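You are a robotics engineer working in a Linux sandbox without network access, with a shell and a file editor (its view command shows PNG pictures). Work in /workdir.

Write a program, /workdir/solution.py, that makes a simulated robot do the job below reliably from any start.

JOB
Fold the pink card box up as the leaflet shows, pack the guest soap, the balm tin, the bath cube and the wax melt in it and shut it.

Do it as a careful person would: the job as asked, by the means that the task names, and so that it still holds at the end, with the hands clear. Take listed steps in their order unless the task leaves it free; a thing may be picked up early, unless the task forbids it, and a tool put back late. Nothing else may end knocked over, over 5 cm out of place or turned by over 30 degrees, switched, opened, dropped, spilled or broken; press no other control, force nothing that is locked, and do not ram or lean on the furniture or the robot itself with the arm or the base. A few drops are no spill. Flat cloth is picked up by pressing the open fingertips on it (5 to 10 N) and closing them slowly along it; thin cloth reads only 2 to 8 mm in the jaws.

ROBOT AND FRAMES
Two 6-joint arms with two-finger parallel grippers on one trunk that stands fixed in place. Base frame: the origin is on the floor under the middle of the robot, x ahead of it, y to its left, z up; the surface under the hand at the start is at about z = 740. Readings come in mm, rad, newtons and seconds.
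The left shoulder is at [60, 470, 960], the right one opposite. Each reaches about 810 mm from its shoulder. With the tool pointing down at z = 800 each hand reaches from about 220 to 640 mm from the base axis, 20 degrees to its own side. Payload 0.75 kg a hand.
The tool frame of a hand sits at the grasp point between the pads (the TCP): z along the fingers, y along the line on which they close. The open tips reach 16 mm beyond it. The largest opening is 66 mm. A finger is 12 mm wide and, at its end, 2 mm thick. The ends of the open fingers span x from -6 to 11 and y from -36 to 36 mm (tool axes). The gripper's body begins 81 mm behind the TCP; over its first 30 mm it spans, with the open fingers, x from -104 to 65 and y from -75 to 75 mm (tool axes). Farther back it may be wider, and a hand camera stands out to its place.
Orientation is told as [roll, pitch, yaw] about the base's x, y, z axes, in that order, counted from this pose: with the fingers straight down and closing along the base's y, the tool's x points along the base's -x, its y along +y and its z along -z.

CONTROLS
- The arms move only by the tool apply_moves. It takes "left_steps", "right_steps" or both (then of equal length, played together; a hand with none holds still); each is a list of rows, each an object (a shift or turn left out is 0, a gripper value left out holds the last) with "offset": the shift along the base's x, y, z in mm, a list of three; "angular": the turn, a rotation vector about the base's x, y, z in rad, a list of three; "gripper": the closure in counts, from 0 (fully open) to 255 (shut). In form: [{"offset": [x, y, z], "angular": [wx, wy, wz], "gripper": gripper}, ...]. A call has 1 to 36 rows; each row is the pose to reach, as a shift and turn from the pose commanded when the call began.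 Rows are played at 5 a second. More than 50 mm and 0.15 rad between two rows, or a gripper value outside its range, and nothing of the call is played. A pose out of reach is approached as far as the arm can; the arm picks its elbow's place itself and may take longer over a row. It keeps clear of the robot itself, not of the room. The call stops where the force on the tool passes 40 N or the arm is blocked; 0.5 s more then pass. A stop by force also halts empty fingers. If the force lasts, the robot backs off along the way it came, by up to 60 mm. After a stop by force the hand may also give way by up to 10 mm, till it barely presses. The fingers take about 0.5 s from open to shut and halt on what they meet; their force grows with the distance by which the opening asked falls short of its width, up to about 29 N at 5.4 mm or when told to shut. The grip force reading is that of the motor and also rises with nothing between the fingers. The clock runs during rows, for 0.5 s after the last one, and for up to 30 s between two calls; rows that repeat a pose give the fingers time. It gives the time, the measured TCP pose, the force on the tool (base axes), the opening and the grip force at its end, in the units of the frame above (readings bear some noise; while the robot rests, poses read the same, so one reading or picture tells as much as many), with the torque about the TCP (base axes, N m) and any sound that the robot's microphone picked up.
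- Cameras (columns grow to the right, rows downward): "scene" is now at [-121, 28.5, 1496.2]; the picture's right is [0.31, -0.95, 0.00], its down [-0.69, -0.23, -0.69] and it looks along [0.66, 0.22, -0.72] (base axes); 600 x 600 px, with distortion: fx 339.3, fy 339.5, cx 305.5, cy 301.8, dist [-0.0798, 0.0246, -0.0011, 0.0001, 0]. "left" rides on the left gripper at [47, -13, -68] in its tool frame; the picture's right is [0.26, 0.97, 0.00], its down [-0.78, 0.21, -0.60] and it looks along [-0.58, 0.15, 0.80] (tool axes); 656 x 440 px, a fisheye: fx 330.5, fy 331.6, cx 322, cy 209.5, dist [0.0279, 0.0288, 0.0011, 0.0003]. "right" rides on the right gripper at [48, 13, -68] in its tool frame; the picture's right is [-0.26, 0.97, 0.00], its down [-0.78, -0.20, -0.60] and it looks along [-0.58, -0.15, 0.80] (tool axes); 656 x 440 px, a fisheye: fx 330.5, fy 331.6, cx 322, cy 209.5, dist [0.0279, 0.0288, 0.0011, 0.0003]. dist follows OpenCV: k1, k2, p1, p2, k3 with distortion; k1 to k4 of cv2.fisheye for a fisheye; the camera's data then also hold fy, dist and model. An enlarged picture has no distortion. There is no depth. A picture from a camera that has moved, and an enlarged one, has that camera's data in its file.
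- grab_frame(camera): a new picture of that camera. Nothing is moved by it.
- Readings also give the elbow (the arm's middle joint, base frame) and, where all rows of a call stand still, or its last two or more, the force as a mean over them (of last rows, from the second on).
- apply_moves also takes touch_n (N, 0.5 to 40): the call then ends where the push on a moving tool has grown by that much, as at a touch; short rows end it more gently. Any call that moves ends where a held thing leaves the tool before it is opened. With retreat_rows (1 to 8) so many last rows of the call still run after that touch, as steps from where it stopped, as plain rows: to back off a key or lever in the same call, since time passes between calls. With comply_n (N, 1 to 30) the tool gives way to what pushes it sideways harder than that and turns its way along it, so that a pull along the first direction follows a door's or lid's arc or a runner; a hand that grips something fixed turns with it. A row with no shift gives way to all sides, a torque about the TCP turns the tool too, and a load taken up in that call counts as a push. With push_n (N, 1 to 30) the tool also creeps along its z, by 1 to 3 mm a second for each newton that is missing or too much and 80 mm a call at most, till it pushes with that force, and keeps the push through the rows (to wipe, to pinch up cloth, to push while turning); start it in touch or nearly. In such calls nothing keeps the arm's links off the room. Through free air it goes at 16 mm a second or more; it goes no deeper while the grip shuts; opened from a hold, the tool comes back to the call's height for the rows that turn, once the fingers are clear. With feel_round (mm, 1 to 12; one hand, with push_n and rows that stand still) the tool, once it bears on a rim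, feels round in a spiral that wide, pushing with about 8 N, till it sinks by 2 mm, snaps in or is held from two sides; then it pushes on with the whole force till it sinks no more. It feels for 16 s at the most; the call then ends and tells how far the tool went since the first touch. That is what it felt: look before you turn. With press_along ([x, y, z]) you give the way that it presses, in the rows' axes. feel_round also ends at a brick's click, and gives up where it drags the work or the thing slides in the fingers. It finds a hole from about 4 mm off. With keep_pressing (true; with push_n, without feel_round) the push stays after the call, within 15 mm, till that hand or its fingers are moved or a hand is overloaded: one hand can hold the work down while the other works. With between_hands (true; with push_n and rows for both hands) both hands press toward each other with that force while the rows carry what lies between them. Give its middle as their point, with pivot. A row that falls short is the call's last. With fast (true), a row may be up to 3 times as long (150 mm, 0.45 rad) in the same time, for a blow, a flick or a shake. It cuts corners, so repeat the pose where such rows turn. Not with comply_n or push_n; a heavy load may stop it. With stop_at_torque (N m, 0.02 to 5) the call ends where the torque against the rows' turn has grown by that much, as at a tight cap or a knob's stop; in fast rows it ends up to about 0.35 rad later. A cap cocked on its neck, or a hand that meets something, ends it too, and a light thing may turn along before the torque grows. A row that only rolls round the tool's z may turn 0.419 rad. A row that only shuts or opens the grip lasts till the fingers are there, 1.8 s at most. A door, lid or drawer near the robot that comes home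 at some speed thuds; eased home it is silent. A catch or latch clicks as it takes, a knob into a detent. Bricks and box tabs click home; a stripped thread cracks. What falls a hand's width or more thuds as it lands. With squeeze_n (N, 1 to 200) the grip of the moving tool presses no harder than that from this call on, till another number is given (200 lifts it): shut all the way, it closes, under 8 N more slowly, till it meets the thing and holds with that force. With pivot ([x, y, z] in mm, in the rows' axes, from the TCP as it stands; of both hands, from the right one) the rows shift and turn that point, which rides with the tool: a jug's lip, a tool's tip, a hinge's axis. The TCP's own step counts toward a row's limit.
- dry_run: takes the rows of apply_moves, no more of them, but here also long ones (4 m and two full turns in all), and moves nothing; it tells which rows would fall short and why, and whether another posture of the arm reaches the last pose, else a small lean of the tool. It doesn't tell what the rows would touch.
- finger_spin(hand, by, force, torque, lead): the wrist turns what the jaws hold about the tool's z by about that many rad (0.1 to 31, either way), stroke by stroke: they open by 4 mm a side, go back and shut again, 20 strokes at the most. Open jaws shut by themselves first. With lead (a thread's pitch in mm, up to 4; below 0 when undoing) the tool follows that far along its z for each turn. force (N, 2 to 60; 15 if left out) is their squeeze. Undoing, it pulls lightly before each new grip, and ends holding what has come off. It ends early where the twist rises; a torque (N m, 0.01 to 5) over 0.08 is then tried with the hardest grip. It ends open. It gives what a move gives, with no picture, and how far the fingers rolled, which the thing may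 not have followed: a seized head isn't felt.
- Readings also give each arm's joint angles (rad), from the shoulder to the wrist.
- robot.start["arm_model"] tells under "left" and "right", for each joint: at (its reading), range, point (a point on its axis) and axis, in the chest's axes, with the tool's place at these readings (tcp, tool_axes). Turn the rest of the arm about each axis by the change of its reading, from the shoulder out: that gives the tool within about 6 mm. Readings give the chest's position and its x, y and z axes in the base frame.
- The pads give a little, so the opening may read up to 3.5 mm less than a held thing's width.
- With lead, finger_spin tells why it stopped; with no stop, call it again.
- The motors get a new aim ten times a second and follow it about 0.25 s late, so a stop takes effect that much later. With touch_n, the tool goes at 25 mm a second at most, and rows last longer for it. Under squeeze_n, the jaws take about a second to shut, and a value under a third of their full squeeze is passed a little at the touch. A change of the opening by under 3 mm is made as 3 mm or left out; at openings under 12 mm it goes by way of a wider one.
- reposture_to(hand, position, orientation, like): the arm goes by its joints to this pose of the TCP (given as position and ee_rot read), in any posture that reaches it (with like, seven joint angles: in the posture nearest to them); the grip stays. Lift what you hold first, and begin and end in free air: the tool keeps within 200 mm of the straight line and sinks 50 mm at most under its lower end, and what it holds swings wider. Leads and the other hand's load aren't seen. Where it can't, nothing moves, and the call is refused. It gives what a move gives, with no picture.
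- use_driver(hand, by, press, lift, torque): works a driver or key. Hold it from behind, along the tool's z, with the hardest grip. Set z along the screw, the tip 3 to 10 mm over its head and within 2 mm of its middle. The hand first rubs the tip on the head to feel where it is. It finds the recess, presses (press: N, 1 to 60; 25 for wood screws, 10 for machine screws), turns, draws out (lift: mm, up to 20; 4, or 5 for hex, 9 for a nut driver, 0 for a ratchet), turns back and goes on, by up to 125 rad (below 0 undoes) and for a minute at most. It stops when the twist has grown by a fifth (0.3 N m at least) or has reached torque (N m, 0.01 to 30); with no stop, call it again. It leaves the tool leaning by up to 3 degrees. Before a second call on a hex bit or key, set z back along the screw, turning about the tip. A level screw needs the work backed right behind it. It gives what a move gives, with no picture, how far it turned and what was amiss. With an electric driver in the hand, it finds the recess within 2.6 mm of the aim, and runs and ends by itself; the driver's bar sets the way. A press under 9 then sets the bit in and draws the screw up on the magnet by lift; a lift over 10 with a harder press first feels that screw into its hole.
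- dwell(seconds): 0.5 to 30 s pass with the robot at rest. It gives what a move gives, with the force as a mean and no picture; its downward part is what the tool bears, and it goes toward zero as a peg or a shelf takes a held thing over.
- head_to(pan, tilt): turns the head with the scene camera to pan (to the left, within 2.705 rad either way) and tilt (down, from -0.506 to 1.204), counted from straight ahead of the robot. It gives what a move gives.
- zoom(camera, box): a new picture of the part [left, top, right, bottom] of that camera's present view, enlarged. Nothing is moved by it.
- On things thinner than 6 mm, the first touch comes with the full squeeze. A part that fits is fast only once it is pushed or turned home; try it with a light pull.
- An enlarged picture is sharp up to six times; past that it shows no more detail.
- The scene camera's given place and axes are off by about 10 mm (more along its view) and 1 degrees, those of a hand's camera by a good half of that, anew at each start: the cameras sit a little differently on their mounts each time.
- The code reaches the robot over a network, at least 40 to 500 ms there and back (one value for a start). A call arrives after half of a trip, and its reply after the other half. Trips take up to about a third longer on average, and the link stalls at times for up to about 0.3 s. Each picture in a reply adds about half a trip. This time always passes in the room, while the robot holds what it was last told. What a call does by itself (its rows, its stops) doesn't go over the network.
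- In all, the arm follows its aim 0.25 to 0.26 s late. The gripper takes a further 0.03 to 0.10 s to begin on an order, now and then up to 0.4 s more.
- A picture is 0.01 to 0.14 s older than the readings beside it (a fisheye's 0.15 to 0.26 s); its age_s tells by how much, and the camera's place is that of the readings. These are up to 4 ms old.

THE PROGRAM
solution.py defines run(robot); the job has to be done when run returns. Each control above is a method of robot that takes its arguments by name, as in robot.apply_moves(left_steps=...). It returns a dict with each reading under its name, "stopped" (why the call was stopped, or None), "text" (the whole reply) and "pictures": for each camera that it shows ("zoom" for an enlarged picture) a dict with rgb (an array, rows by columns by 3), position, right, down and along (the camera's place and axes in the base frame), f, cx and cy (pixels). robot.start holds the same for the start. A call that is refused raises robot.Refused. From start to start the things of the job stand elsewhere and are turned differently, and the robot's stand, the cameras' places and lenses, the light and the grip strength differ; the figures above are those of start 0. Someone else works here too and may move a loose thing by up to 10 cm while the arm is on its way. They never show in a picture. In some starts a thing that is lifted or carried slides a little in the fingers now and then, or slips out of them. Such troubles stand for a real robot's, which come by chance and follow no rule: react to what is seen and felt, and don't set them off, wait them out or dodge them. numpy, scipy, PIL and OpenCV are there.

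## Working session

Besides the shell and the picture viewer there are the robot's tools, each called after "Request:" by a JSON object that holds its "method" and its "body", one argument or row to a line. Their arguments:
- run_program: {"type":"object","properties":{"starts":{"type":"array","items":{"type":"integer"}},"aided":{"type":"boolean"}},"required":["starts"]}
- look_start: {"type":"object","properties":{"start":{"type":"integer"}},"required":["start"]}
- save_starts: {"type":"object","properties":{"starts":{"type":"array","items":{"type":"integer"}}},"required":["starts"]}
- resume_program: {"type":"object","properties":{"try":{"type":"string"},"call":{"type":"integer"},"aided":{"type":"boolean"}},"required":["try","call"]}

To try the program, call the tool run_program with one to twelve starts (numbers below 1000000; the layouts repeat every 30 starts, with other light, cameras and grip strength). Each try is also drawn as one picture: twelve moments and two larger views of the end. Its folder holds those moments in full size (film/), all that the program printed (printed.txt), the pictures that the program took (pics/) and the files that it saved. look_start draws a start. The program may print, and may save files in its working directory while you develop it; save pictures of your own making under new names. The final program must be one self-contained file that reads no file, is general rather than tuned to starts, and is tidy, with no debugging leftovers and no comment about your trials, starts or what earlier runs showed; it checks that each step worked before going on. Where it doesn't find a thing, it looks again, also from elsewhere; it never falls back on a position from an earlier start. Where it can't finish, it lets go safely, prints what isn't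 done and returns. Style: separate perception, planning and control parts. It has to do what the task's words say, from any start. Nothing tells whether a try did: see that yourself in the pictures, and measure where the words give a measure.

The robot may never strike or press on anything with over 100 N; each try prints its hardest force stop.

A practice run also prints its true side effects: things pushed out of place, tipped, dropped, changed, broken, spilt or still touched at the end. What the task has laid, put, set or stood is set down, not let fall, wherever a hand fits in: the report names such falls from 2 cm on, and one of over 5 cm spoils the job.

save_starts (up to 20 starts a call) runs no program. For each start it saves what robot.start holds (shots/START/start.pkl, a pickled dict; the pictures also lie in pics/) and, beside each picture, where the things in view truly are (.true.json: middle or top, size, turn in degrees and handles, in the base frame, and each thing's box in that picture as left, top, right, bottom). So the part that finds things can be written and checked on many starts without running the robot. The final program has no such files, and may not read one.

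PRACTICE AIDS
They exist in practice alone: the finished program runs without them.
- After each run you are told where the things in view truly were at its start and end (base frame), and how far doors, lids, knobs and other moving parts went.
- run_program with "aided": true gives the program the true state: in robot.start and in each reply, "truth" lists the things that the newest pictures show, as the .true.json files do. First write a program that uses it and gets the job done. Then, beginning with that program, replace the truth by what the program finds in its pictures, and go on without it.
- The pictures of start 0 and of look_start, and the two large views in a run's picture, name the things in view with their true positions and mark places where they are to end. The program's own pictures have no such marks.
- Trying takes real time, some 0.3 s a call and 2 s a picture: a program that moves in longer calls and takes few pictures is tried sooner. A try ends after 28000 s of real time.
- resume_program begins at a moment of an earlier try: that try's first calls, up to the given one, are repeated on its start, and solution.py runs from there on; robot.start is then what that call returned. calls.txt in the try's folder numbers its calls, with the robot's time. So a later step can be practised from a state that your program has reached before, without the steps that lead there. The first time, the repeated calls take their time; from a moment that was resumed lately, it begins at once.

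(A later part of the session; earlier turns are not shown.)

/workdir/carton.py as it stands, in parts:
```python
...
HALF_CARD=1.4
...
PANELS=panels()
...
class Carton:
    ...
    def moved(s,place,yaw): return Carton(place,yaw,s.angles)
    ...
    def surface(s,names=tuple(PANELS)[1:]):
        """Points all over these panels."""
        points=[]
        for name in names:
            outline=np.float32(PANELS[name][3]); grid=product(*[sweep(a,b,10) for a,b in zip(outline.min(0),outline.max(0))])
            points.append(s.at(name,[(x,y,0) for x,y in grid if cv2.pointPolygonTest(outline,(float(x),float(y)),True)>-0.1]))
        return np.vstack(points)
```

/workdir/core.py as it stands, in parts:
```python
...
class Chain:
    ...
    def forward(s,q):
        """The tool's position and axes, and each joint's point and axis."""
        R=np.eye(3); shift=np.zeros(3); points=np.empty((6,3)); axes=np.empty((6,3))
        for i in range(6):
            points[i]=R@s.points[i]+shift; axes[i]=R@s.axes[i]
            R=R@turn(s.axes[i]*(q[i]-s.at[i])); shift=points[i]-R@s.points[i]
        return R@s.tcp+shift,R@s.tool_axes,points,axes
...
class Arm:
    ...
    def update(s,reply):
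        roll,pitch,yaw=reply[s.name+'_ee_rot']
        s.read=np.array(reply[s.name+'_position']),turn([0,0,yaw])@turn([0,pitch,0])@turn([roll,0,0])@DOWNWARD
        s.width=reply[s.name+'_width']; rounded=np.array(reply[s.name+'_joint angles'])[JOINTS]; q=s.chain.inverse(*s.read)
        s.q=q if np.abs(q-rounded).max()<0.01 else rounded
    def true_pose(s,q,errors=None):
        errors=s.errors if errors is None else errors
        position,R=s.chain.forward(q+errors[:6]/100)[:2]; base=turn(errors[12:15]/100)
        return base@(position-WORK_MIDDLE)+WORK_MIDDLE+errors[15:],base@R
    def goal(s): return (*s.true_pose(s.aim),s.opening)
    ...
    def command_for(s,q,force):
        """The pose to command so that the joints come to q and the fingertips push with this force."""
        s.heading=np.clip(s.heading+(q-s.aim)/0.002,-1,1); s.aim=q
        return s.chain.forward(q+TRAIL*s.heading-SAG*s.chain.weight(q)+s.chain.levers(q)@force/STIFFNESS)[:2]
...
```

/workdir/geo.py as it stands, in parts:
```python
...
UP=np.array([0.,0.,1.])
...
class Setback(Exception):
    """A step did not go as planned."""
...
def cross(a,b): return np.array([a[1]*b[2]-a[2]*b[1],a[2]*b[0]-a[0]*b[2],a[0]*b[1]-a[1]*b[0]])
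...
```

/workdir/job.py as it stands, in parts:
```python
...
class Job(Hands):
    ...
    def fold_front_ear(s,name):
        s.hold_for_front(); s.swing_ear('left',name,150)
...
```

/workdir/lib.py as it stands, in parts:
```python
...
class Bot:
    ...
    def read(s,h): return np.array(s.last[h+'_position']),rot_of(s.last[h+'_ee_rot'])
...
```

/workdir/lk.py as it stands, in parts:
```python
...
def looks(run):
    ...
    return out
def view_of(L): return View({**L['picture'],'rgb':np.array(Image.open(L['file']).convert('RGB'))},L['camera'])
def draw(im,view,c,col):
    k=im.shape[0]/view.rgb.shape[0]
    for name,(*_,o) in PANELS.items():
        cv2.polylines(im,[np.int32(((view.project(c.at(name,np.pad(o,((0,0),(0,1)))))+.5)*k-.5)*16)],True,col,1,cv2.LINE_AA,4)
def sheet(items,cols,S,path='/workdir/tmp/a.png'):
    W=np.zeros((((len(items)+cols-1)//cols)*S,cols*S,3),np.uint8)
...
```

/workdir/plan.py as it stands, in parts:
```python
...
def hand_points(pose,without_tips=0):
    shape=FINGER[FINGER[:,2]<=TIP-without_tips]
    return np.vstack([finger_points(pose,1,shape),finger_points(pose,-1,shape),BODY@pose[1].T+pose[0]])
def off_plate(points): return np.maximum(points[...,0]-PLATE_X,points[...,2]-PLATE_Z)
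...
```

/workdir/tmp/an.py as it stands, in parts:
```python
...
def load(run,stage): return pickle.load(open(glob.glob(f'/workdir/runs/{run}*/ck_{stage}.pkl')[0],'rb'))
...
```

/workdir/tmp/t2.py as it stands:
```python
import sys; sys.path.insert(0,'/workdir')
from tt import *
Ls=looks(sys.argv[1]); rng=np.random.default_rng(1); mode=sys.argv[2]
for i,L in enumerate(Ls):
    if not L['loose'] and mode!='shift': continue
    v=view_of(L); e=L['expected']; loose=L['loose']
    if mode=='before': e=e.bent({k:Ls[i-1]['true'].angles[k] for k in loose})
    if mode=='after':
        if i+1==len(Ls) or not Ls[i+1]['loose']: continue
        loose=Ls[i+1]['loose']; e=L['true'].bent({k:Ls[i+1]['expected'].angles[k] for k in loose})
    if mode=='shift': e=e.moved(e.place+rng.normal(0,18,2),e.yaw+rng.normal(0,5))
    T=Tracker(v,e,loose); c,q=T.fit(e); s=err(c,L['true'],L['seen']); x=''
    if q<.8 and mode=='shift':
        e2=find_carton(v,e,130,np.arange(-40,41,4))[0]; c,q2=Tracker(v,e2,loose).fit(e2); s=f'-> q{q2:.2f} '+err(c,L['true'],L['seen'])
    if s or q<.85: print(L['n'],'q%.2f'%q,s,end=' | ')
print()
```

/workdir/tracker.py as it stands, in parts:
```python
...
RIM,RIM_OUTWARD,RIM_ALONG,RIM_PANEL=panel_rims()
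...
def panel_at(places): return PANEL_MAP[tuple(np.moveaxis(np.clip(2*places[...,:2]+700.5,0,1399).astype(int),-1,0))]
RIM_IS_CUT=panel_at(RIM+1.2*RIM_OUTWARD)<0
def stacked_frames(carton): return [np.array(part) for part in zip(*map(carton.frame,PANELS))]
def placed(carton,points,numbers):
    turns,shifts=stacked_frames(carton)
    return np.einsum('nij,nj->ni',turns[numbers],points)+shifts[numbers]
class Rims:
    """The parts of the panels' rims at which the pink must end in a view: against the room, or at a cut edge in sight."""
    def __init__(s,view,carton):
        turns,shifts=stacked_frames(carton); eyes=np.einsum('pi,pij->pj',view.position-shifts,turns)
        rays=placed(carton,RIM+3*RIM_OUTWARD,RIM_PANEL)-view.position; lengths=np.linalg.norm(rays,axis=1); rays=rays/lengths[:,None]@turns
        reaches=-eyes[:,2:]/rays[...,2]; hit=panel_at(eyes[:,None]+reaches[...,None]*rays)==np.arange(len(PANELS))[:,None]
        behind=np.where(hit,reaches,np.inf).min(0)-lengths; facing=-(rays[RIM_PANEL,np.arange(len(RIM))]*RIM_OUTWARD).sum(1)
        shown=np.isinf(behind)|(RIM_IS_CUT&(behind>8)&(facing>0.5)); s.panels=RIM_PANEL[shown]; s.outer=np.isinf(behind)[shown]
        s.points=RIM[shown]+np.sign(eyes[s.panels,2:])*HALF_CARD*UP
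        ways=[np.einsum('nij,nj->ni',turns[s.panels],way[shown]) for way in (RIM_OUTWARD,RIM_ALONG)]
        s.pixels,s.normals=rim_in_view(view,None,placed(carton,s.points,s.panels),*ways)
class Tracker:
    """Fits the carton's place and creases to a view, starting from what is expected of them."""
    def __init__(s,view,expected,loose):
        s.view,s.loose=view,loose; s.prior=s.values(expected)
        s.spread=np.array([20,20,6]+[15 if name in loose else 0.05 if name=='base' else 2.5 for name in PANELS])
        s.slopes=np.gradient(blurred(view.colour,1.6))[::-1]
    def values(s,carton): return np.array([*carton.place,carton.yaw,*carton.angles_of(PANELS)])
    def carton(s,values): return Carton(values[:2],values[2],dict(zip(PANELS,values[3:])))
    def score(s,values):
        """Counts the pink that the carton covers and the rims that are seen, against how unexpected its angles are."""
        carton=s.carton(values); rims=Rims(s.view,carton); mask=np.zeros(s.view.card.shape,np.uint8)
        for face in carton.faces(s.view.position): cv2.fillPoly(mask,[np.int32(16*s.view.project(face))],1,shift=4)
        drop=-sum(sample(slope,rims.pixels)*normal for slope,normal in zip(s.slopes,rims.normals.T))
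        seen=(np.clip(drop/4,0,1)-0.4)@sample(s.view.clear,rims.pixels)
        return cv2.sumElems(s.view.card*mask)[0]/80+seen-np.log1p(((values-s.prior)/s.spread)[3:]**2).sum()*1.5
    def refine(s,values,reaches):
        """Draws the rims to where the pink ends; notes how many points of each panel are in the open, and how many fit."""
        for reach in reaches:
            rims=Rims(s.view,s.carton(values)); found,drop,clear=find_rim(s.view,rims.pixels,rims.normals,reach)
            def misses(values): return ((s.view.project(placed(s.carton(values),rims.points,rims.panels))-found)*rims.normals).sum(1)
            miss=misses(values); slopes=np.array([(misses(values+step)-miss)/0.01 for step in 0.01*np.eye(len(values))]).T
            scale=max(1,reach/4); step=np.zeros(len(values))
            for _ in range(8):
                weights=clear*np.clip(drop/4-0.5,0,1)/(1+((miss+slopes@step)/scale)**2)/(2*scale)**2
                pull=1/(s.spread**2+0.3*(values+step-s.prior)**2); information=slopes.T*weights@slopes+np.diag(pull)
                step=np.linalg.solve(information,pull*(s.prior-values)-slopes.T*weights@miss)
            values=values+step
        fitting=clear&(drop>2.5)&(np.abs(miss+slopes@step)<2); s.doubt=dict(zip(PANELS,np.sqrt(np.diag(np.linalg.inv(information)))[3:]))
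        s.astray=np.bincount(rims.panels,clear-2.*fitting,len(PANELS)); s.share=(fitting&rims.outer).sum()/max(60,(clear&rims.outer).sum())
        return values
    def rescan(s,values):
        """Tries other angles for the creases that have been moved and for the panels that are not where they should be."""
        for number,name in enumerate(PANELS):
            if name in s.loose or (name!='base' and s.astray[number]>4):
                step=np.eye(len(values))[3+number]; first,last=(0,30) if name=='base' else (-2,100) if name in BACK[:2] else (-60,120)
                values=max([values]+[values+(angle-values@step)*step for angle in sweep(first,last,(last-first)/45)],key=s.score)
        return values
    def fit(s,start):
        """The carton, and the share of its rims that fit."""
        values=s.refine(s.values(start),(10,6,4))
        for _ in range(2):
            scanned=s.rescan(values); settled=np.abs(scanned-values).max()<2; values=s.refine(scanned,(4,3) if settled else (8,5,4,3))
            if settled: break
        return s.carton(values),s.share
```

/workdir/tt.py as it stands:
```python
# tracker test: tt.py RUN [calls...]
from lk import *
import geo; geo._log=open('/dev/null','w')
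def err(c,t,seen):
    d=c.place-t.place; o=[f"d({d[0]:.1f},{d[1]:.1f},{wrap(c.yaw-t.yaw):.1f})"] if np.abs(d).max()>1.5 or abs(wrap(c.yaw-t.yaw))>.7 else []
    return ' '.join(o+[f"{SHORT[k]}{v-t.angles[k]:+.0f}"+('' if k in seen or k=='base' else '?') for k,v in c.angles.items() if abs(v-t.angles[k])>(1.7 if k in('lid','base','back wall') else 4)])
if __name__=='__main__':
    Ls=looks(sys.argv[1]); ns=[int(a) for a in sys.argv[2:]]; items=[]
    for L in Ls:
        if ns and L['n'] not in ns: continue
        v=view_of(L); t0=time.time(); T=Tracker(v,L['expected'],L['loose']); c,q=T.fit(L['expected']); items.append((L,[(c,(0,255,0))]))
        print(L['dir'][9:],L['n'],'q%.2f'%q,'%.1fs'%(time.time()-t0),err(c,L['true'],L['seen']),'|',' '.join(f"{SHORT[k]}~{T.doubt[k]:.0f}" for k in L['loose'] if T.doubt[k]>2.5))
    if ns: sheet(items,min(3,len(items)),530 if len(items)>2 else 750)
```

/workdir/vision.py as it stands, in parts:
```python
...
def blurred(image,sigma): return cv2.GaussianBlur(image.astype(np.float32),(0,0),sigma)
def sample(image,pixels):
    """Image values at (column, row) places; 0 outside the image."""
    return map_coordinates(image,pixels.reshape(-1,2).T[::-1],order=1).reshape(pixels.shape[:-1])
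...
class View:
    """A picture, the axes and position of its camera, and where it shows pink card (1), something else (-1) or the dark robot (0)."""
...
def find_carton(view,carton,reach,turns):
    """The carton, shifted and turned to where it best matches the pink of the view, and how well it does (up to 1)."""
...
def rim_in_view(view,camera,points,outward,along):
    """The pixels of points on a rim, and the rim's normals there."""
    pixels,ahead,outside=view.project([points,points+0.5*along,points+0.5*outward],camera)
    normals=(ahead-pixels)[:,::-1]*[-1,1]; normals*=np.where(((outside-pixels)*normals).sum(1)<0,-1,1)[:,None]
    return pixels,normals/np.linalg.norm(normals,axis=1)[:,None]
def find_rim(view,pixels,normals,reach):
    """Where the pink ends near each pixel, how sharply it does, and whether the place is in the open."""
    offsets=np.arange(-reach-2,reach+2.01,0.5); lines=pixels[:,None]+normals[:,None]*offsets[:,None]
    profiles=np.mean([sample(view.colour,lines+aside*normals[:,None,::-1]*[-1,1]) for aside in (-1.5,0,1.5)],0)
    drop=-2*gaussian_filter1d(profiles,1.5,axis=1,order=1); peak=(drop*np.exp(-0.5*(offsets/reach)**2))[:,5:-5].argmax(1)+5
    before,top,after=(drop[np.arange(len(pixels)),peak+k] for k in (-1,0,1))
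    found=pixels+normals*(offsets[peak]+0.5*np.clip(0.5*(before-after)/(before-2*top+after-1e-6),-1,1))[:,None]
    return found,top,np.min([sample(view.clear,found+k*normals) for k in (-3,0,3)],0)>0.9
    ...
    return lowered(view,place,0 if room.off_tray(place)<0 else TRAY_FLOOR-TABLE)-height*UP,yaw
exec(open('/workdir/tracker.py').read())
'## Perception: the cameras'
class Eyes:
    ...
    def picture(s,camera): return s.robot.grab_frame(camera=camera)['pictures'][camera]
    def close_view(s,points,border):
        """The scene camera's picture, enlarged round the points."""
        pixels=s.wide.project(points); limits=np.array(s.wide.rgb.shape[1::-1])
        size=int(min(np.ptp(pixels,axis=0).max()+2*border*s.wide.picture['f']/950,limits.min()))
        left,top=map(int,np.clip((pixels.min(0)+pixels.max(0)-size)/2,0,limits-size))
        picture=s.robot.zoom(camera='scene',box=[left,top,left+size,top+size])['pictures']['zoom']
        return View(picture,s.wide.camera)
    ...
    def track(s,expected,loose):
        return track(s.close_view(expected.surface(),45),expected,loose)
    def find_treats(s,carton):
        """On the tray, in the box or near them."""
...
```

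View /workdir/tmp/a.png

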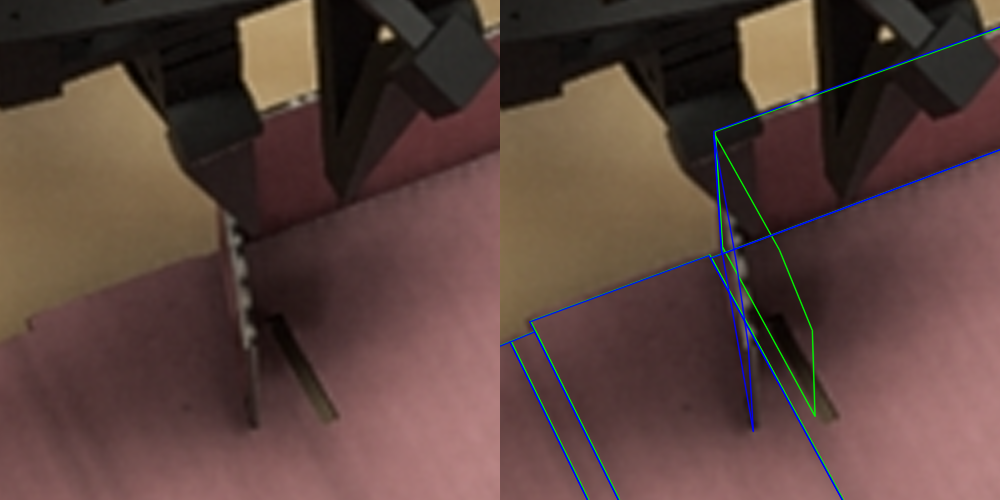

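```bash
cd /workdir; export OMP_NUM_THREADS=1; python3 - <<'EOF'
t=open('vision.py').read()
t=t.replace('''def find_rim(view,pixels,normals,reach):
    """Where the pink ends near each pixel, how sharply it does, and whether the place is in the open."""''','''def find_rim(view,pixels,normals,reach,against_card=False):
    """Where the pink ends near each pixel, or dips if card lies behind; how sharply it does; and whether the place is in the open."""''')
t=t.replace("drop=-2*gaussian_filter1d(profiles,1.5,axis=1,order=1); peak=","drop=np.where(np.reshape(against_card,(-1,1)),8*gaussian_filter1d(profiles,2.5,axis=1,order=2),-2*gaussian_filter1d(profiles,1.5,axis=1,order=1))\n    peak=")
t=t.replace("size=int(min(np.ptp(pixels,axis=0).max()+2*border*s.wide.picture['f']/950,limits.min()))","scale=s.wide.picture['f']/950; size=int(np.clip(np.ptp(pixels,axis=0).max()+2*border*scale,520*scale,limits.min()))")
t=t.replace('''        return track(s.close_view(expected.surface(),45),expected,loose)
''','''        """Looks for the carton where it is expected, and then all round that place."""
        for search in (False,True):
            start=find_carton(s.close_view(expected.surface(),170),expected,130,np.arange(-40,41,4))[0] if search else expected
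            s.tracker=Tracker(s.close_view(start.surface(),45),start,loose); carton=s.tracker.fit(start)
            if s.tracker.share>(0.55 if search else 0.82): return carton
        raise Setback('the carton cannot be made out')
''')
open('vision.py','w').write(t)
t=open('tracker.py').read()
t=t.replace("s.outer=np.isinf(behind)[shown]\n","s.outer=np.isinf(behind)[shown]\n")
t=t.replace("s.points=RIM[shown]+np.sign(eyes[s.panels,2:])*HALF_CARD*UP","s.points=RIM[shown]+np.outer(s.outer*np.sign(eyes[s.panels,2]),HALF_CARD*UP)")
t=t.replace("        s.slopes=np.gradient(blurred(view.colour,1.6))[::-1]\n","")
t=t.replace("""        drop=-sum(sample(slope,rims.pixels)*normal for slope,normal in zip(s.slopes,rims.normals.T))
        seen=(np.clip(drop/4,0,1)-0.4)@sample(s.view.clear,rims.pixels)
""","""        profiles=sample(s.view.colour,rims.pixels+np.multiply.outer([-4,-1.5,0,1.5,4],rims.normals))
        drop=np.where(rims.outer,profiles[0]-profiles[4],profiles[[0,4]].min(0)-profiles[1:4].min(0))
        seen=(np.clip(drop/16,0,1)-0.4)@sample(s.view.clear,rims.pixels)
""")
t=t.replace("find_rim(s.view,rims.pixels,rims.normals,reach)","find_rim(s.view,rims.pixels,rims.normals,reach,~rims.outer)")
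t=t.replace('''        for number,name in enumerate(PANELS):
            if name in s.loose or''','''        moved=np.array([0,0,0]+[name in s.loose for name in PANELS])
        if moved.sum()>1: values=max([values]+[np.where(moved,share*s.prior,values) for share in np.linspace(0,1,21)],key=s.score)
        for number,name in enumerate(PANELS):
            if name in s.loose or''')
t=t.replace('''        """The carton, and the share of its rims that fit."""
''','')
t=t.replace("return s.carton(values),s.share","return s.carton(values)")
open('tracker.py','w').write(t)
for f in ('tt.py','tmp/t2.py'):
    t=open(f).read(); t=t.replace("c,q=T.fit(L['expected']);","c=T.fit(L['expected']); q=T.share;").replace("c,q=T.fit(e);","c=T.fit(e); q=T.share;").replace("c,q2=Tracker(v,e2,loose).fit(e2);","T=Tracker(v,e2,loose); c=T.fit(e2); q2=T.share;"); open(f,'w').write(t)
t=open('lk.py').read()
t=t.replace("def view_of(L): return View({**L['picture'],'rgb':np.array(Image.open(L['file']).convert('RGB'))},L['camera'])","""def view_of(L):
    P={**L['picture'],'rgb':np.array(Image.open(L['file']).convert('RGB'))}; k=1100/P['f']
    if k<.9:
        n=int(600*k); k=n/600; P.update(rgb=cv2.resize(P['rgb'],(n,n),interpolation=cv2.INTER_AREA),f=P['f']*k,cx=(P['cx']+.5)*k-.5,cy=(P['cy']+.5)*k-.5)
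        if 'fy' in P: P['fy']*=k
    return View(P,L['camera'])""")
open('lk.py','w').write(t)
EOF
(python3 tmp/t2.py 063_start14 before; python3 tmp/t2.py 063_start14 shift) > tmp/o1.txt 2>&1 & python3 tmp/t2.py 063_start14 after;  python3 tt.py 063 | grep -v "s  | $" | tr '\n' ';'; wait; echo; cat tmp/o1.txt
```

```text
49 q1.00 L+2 | 71 q0.97 d(4.7,-1.1,-0.2) B-2 L+5? ns-9 nw-5? | 94 q0.98 ffe-38? fbe-31 | 102 q0.97 fbe-30 | 109 q0.99 L+2 | 150 q0.93 T+39 I-42 | 176 q0.99 fbe+122? | 208 q0.91 B+2 L-2 fw+5? | 274 q0.83 d(-0.2,-1.6,-0.1) B-8 L+9 P-15 | 
0 59 q1.00 1.2s B-2 L+3 | ;0 66 q0.96 0.9s B-2 L+3 | ;0 74 q0.95 0.9s L+2 | ;0 82 q0.95 0.8s L+2 | ;0 90 q0.95 0.9s L+2 | ;0 98 q0.96 1.0s B-2 L+2 | ;0 106 q0.96 1.0s L+2 | ;14 49 q1.00 0.9s L+2 | ;14 69 q0.96 1.4s fs-6 | fs~3;14 71 q0.97 0.9s d(4.5,-1.0,-0.2) B-2 L+5? ns-7 nw-5? | ;14 102 q0.97 2.8s fbe-30 | fbe~12;14 116 q0.99 11.6s  | T~10 I~10 P~3;14 131 q0.98 1.0s ffe+15 | ;14 150 q0.94 2.9s T-6 I+5 | F~5 T~11 I~11;14 163 q0.95 3.7s F-14 T+4 | T~15 I~15;14 176 q0.99 0.4s  | nbe~15;14 182 q0.99 0.4s B+3 | ;14 222 q0.87 2.7s L-12? P-5? | ;14 274 q0.82 1.8s fbe-5 | ;14 297 q0.84 1.4s d(-0.3,-1.5,0.2) B-6 L+5? | ;
49 q1.00 L+2 | 69 q0.97 fs-7 | 71 q0.97 d(4.5,-1.0,-0.2) B-2 L+5? ns-7 nw-4? | 131 q0.98 ffe+16 | 150 q0.94 T-12 I+12 | 163 q0.78 F-68 T-47 I-91 | 176 q0.94 nbe-83 | 182 q0.99 B+3 | 222 q0.87 L-12? P-5? | 274 q0.79 fbe-5 | 297 q0.82 d(-0.4,-1.5,0.2) B-6 L+5? | 
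49 q1.00 L+2 | 69 q0.96 d(1.5,0.1,-0.4) fs-6 | 71 q0.97 d(4.5,-1.0,-0.2) B-2 L+5? ns-7 nw-5? | 82 q0.20 -> q0.98  | 94 q0.77 -> q0.99  | 102 q0.46 -> q0.97 fbe-30 | 150 q0.94 T-6 I+5 | 163 q0.95 F-14 T+4 | 182 q0.99 B+3 | 194 q0.80 ns-28 | 222 q0.87 L-12? P-5? | 225 q0.74 -> q0.80  | 268 q0.86 ffe-10? | 274 q0.76 -> q0.82 fbe-5 | 297 q0.77 -> q0.83 d(-0.4,-1.5,0.2) B-6 L+5? | 
```

```bash
cd /workdir; export OMP_NUM_THREADS=1; cat > tmp/t3.py <<'EOF'
import sys; sys.path.insert(0,'/workdir')
from tt import *
ims=[]
for L in looks(sys.argv[1]):
    if L['n'] not in map(int,sys.argv[2:]): continue
    v=view_of(L); c=L['true']; r=Rims(v,c); f,d,cl=find_rim(v,r.pixels,r.normals,4,~r.outer); k=800/v.rgb.shape[0]*1.3
    im=cv2.resize(v.picture['rgb'],None,fx=k,fy=k,interpolation=cv2.INTER_CUBIC)
    for p,q,dd,o,ok in zip(r.pixels,f,d,r.outer,cl):
        P=tuple(np.int32((p+.5)*k*16)); Q=tuple(np.int32((q+.5)*k*16))
        if not ok: continue
        col=(255,0,0) if dd<2.5 else (0,255,0) if o else (0,160,255)
        cv2.circle(im,P,24,col,-1,cv2.LINE_AA,4); cv2.line(im,P,Q,(255,255,0),1,cv2.LINE_AA,4)
    m=(r.pixels.min(0)+r.pixels.max(0))/2*k; x,y=np.clip(m-[380,330],0,[im.shape[1]-760,im.shape[0]-660]).astype(int); ims.append(im[y:y+660,x:x+760])
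Image.fromarray(np.vstack([np.hstack(ims[i:i+2]) for i in range(0,len(ims),2)])).save('/workdir/tmp/a.png')
EOF
python3 tmp/t3.py 063_start14 131 150 225 297
```

```text
(no output)
```

View /workdir/tmp/a.png

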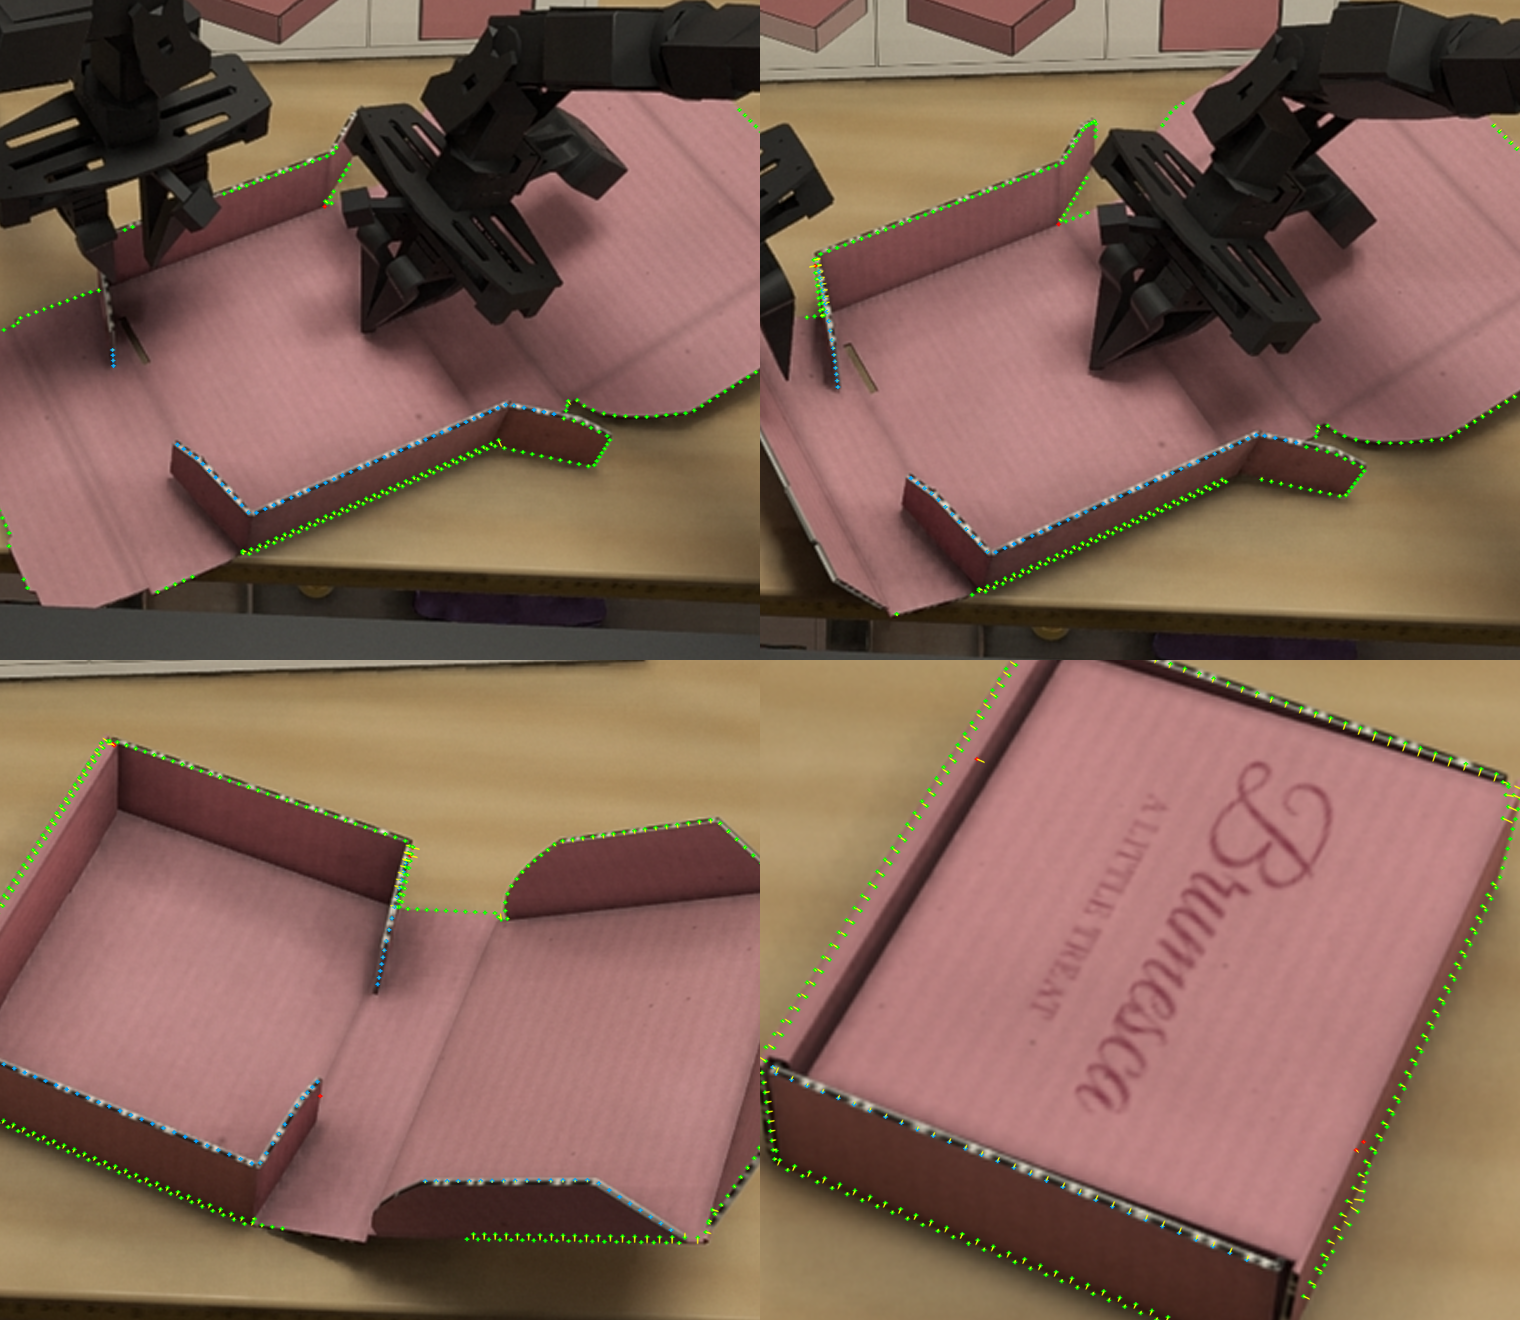

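```bash
cd /workdir; export OMP_NUM_THREADS=1; python3 - <<'EOF'
t=open('tracker.py').read()
old=t[t.index("class Rims"):t.index("class Tracker")]
new='''class Rims:
    """The parts of the panels' rims that a view must show: against the room, or as cut edges against other card."""
    def __init__(s,view,carton):
        turns,shifts=stacked_frames(carton); eyes=np.einsum('pi,pij->pj',view.position-shifts,turns)
        rays=placed(carton,RIM+3*RIM_OUTWARD,RIM_PANEL)-view.position; lengths=np.linalg.norm(rays,axis=1); rays=rays/lengths[:,None]@turns
        reaches=-eyes[:,2:]/rays[...,2]; hits=eyes[:,None]+reaches[...,None]*rays; rays=rays[RIM_PANEL,np.arange(len(RIM))]
        behind=np.where(panel_at(hits)==np.arange(len(PANELS))[:,None],reaches,np.inf).min(0)-lengths; outer=np.isinf(behind)
        over_slot=(abs(abs(hits[0,:,0])-53.5)<25)&(abs(hits[0,:,1]-75)<8)
        shown=outer|(RIM_IS_CUT&(behind>8)&((rays*RIM_OUTWARD).sum(1)<-0.5)&~over_slot)
        '# A cut edge is pink up to the face that is in sight, and a crease is round.'
        to_face=np.outer(outer*np.sign(eyes[RIM_PANEL,2]),UP); aside=np.cross(rays,RIM_ALONG); aside*=np.sign((aside*RIM_OUTWARD).sum(1))[:,None]
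        s.points=(RIM+HALF_CARD*np.where(RIM_IS_CUT[:,None],to_face,aside))[shown]; s.panels,s.outer=RIM_PANEL[shown],outer[shown]
        ways=[np.einsum('nij,nj->ni',turns[s.panels],way[shown]) for way in (RIM_OUTWARD,RIM_ALONG)]
        s.pixels,s.normals=rim_in_view(view,None,placed(carton,s.points,s.panels),*ways)
'''
t=t.replace(old,new); open('tracker.py','w').write(t)
EOF
(python3 tmp/t2.py 063_start14 before; python3 tmp/t2.py 063_start14 shift) > tmp/o1.txt 2>&1 & python3 tmp/t2.py 063_start14 after;  python3 tt.py 063_start14 | grep -v "q[1]\.00.*s  | $\|q0.9[5-9].*s  | $" | tr '\n' ';'; wait; echo; cat tmp/o1.txt
```

```text
49 q1.00 L+2 | 71 q0.97 d(4.7,-1.1,-0.2) B-2 L+5? ns-9 nw-5? | 94 q0.98 ffe-38? fbe-21 | 102 q0.96 fbe-30 | 109 q0.99 L+2 | 150 q0.95 T+40 I-41 | 176 q0.99 fbe+122? | 214 q0.94 L+2 | 274 q0.91 B-9 L+11 P-21 | 
14 49 q1.00 0.7s L+2 | ;14 69 q0.96 0.7s fs-6 | fs~3;14 71 q0.97 0.4s d(4.5,-1.0,-0.2) B-2 L+5? ns-7 nw-5? | ;14 102 q0.96 2.0s fbe-30 | fbe~12;14 116 q0.99 8.5s  | T~10 I~10 P~3;14 145 q0.94 0.1s  | ;14 150 q0.95 1.9s T-5 I+6 | F~5 T~11 I~11;14 163 q0.91 2.7s F-15 | T~15 I~15;14 176 q0.99 0.4s  | nbe~15;14 182 q0.99 0.4s B+2 | ;14 214 q0.94 1.3s  | ;14 222 q0.96 3.1s L-11? P-5? | ;14 274 q0.96 2.0s fbe-5 | ;14 297 q0.95 1.5s B-6 L+6? | ;
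49 q1.00 L+2 | 69 q0.97 fs-7 | 71 q0.97 d(4.5,-1.0,-0.2) B-2 L+5? ns-7 nw-4? | 150 q0.95 T-11 I+12 | 163 q0.78 F-68 T-47 I-91 | 176 q0.98 nbe-84 | 182 q0.98 B+2 | 222 q0.96 L-11? P-5? | 274 q0.96 fbe-5 | 297 q0.72 B-6 L-8? | 
49 q1.00 L+2 | 69 q0.96 d(1.5,0.1,-0.4) fs-6 | 71 q0.97 d(4.5,-1.0,-0.2) B-2 L+5? ns-7 nw-5? | 82 q0.20 -> q0.98  | 94 q0.77 -> q0.99  | 102 q0.44 -> q0.96 fbe-30 | 150 q0.95 T-5 I+6 | 163 q0.91 F-15 | 182 q0.99 B+2 | 222 q0.96 L-11? P-5? | 225 q0.82 ns-29? | 268 q0.93 ffe-10? nfe-9 | 274 q0.96 fbe-5 | 297 q0.93 B-6 L+6? ffe-11? nfe-9 | 
```

```bash
cd /workdir; grep -h "out of reach" runs/*/log.txt runs/*/printed.txt | sed 's/.*approached/approached/' | cut -c1-220 | sort -u | shuf -n 14 --random-source=plan.py; grep -h "text:" runs/06[23]*/log.txt | cut -c1-150 | sort | uniq -c
```

```text
approached as far as the arm can: row 8 (row 8: the arm would meet the robot's body; short by 6.0 mm and 0.0 rad)
approached as far as the arm can: row 11 (row 11: the arm would meet the robot's body; short by 13.0 mm and 0.0 rad)
approached as far as the arm can: row 2 (row 2: joint 2 at its end (1 is at the shoulder); short by 4.0 mm and 0.052 rad)
approached as far as the arm can: row 3 (row 3: the arm would meet the robot's body; short by 4.0 mm and 0.0 rad)
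approached as far as the arm can: row 1 (row 1: the arm would meet the robot's body; short by 11.0 mm and 0.017 rad)
approached as far as the arm can: row 1 (row 1: the arm can't take that pose from this posture; short by 1.0 mm and 0.105 rad)
approached as far as the arm can: row 14 (row 14: the arm can't take that pose from this posture; short by 6.0 mm and 0.087 rad)
approached as far as the arm can: row 1 (row 1: the arm would meet the robot's body; short by 9.0 mm and 0.0 rad)
approached as far as the arm can: row 3 (row 3: joint 2 at its end (1 is at the shoulder); short by 4.0 mm and 0.07 rad)
approached as far as the arm can: row 1 (row 1: the arm would meet the robot's body; short by 21.0 mm and 0.017 rad)
approached as far as the arm can: row 1 (row 1: the arm would meet the robot's body; short by 15.0 mm and 0.0 rad)
approached as far as the arm can: row 5 (row 5: joint 2 at its end (1 is at the shoulder); short by 3.0 mm and 0.052 rad)
approached as far as the arm can', "right joints allow a turn about the tool's z of", 'chest position', 'chest axes', 'head pan, tilt', 'truth', 'pictures']
  !! SETBACK a pose was out of reach
      1   text: heard: click, click
      1   text: left hand out of reach, approached as far as the arm can: row 3 (row 3: the arm would meet the robot's body; short by 4.0 mm and 0.0 rad)
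```

```bash
cd /workdir; cat > tmp/t4.py <<'EOF'
import sys; sys.path.insert(0,'/workdir')
import geo; geo._log=sys.stdout
from dev import *
import core
j=pickle.load(open('/workdir/runs/063_start14/ck_6.pkl','rb'))
class Stop(Exception): pass
def play(tracks,**o):
    R=j.arms['right']; rp=hand_points(R.goal()); rj=R.chain.forward(R.aim)[2]
    for i,(q,op,f) in enumerate(tracks['left'][:8]):
        a=j.arms['left']; p=(*a.true_pose(q),op); pts=hand_points(p); d,k=cKDTree(rp).query(pts); lj=a.chain.forward(q)[2]
        print(i+1,p[0].round(),'hand-hand %.0f'%d.min(),((pts[d.argmin()]-p[0])@p[1]).round(),((rp[k[d.argmin()]]-R.goal()[0])@R.goal()[1]).round(),'plate %.0f'%off_plate(pts).min(),'wrists %.0f'%np.linalg.norm(lj[4]-rj[4]),q.round(2))
    raise Stop
j.motion.play=play
try: j.fold_front_ear('near front ear')
except Stop: pass
EOF
python3 tmp/t4.py
```

```text
  plan left (10, -80, 1) margin 8
1 [401.   7. 839.] hand-hand 36 [ 14. -29.  -8.] [ 65.  15. -60.] plate 155 wrists 225 [0.92 0.82 1.03 0.08 1.15 1.25]
2 [363.  -3. 837.] hand-hand 34 [-14. -29.  -8.] [ 65.  15. -60.] plate 119 wrists 219 [0.98 0.81 1.06 0.07 1.18 1.16]
3 [325. -10. 836.] hand-hand 40 [-30. -45. -49.] [ 65. -15. -97.] plate 84 wrists 221 [1.05 0.79 1.09 0.07 1.21 1.08]
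4 [287. -13. 835.] hand-hand 58 [-120.  -25.  -98.] [ 65.  15. -97.] plate 54 wrists 231 [1.11 0.77 1.13 0.07 1.24 0.99]
5 [250. -14. 834.] hand-hand 52 [-120.  -25.  -98.] [ 65. -15. -97.] plate 40 wrists 247 [1.18 0.76 1.16 0.07 1.27 0.91]
6 [214. -12. 834.] hand-hand 67 [-120.   -0.  -98.] [ 65. -15. -97.] plate 11 wrists 268 [1.24 0.74 1.19 0.07 1.3  0.82]
7 [214. -12. 834.] hand-hand 67 [-120.   -0.  -98.] [ 65. -15. -97.] plate 11 wrists 268 [1.24 0.74 1.19 0.07 1.3  0.82]
```

```bash
cd /workdir; grep -n "plan left" runs/063_start14/log.txt | sed -n 8,14p; cat > tmp/t4.py <<'EOF'
import sys; sys.path.insert(0,'/workdir')
import geo; geo._log=sys.stdout
from dev import *
import core
j=pickle.load(open('/workdir/runs/063_start14/ck_6.pkl','rb')); n=[0]
class Stop(Exception): pass
def play(tracks,**o):
    a=j.arms['left']; n[0]+=1
    for i,(q,op,f) in enumerate(tracks['left'][:8]):
        p=(*a.true_pose(q),op); pts=hand_points(p); c=(*a.command_for(q,f),op); cp=hand_points(c); k=off_plate(cp).argmin()
        if n[0]>1: print(i+1,p[0].round(),'plate %.0f'%off_plate(pts).min(),'cmd %.0f'%off_plate(cp).min(),cp[k].round(),((cp[k]-c[0])@c[1]).round(),'minx below 860: %.0f'%cp[cp[:,2]<860,0].min())
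    a.opening=op
    if n[0]==2: raise Stop
j.motion.play=play
try: j.fold_front_ear('near front ear')
except Stop: pass
EOF
python3 tmp/t4.py
```

```text
42:  plan left (10, -80, 1) margin 11
46:  plan left (0, 0, -1) margin 30
52:  plan left (0, 52, -14, -1) margin 30
58:  plan left (-20, 1) margin 11
65:  plan left (0, -1) margin 30
78:  plan left (1, 20, 0, 0) margin 24
105:  plan left (0, 90, 0, -1) margin 13
  plan left (10, -80, 1) margin 8
1 [213. -11. 819.] plate 7 cmd 6 [182. -40. 844.] [ 17. -32. -16.] minx below 860: 179
2 [212.  -9. 805.] plate 2 cmd 2 [178. -41. 838.] [ 19. -35. -24.] minx below 860: 173
3 [211.  -8. 790.] plate -4 cmd -4 [172. -45. 839.] [ 24. -41. -41.] minx below 860: 169
4 [211.  -8. 790.] plate -4 cmd -4 [172. -45. 839.] [ 24. -41. -41.] minx below 860: 169
5 [211.  -8. 790.] plate 3 cmd 3 [179. -28. 840.] [ 24. -23. -41.] minx below 860: 176
6 [211.  -8. 790.] plate 3 cmd 3 [179. -28. 840.] [ 24. -23. -41.] minx below 860: 176
7 [211.  -8. 790.] plate 3 cmd 3 [179. -28. 840.] [ 24. -23. -41.] minx below 860: 176
```

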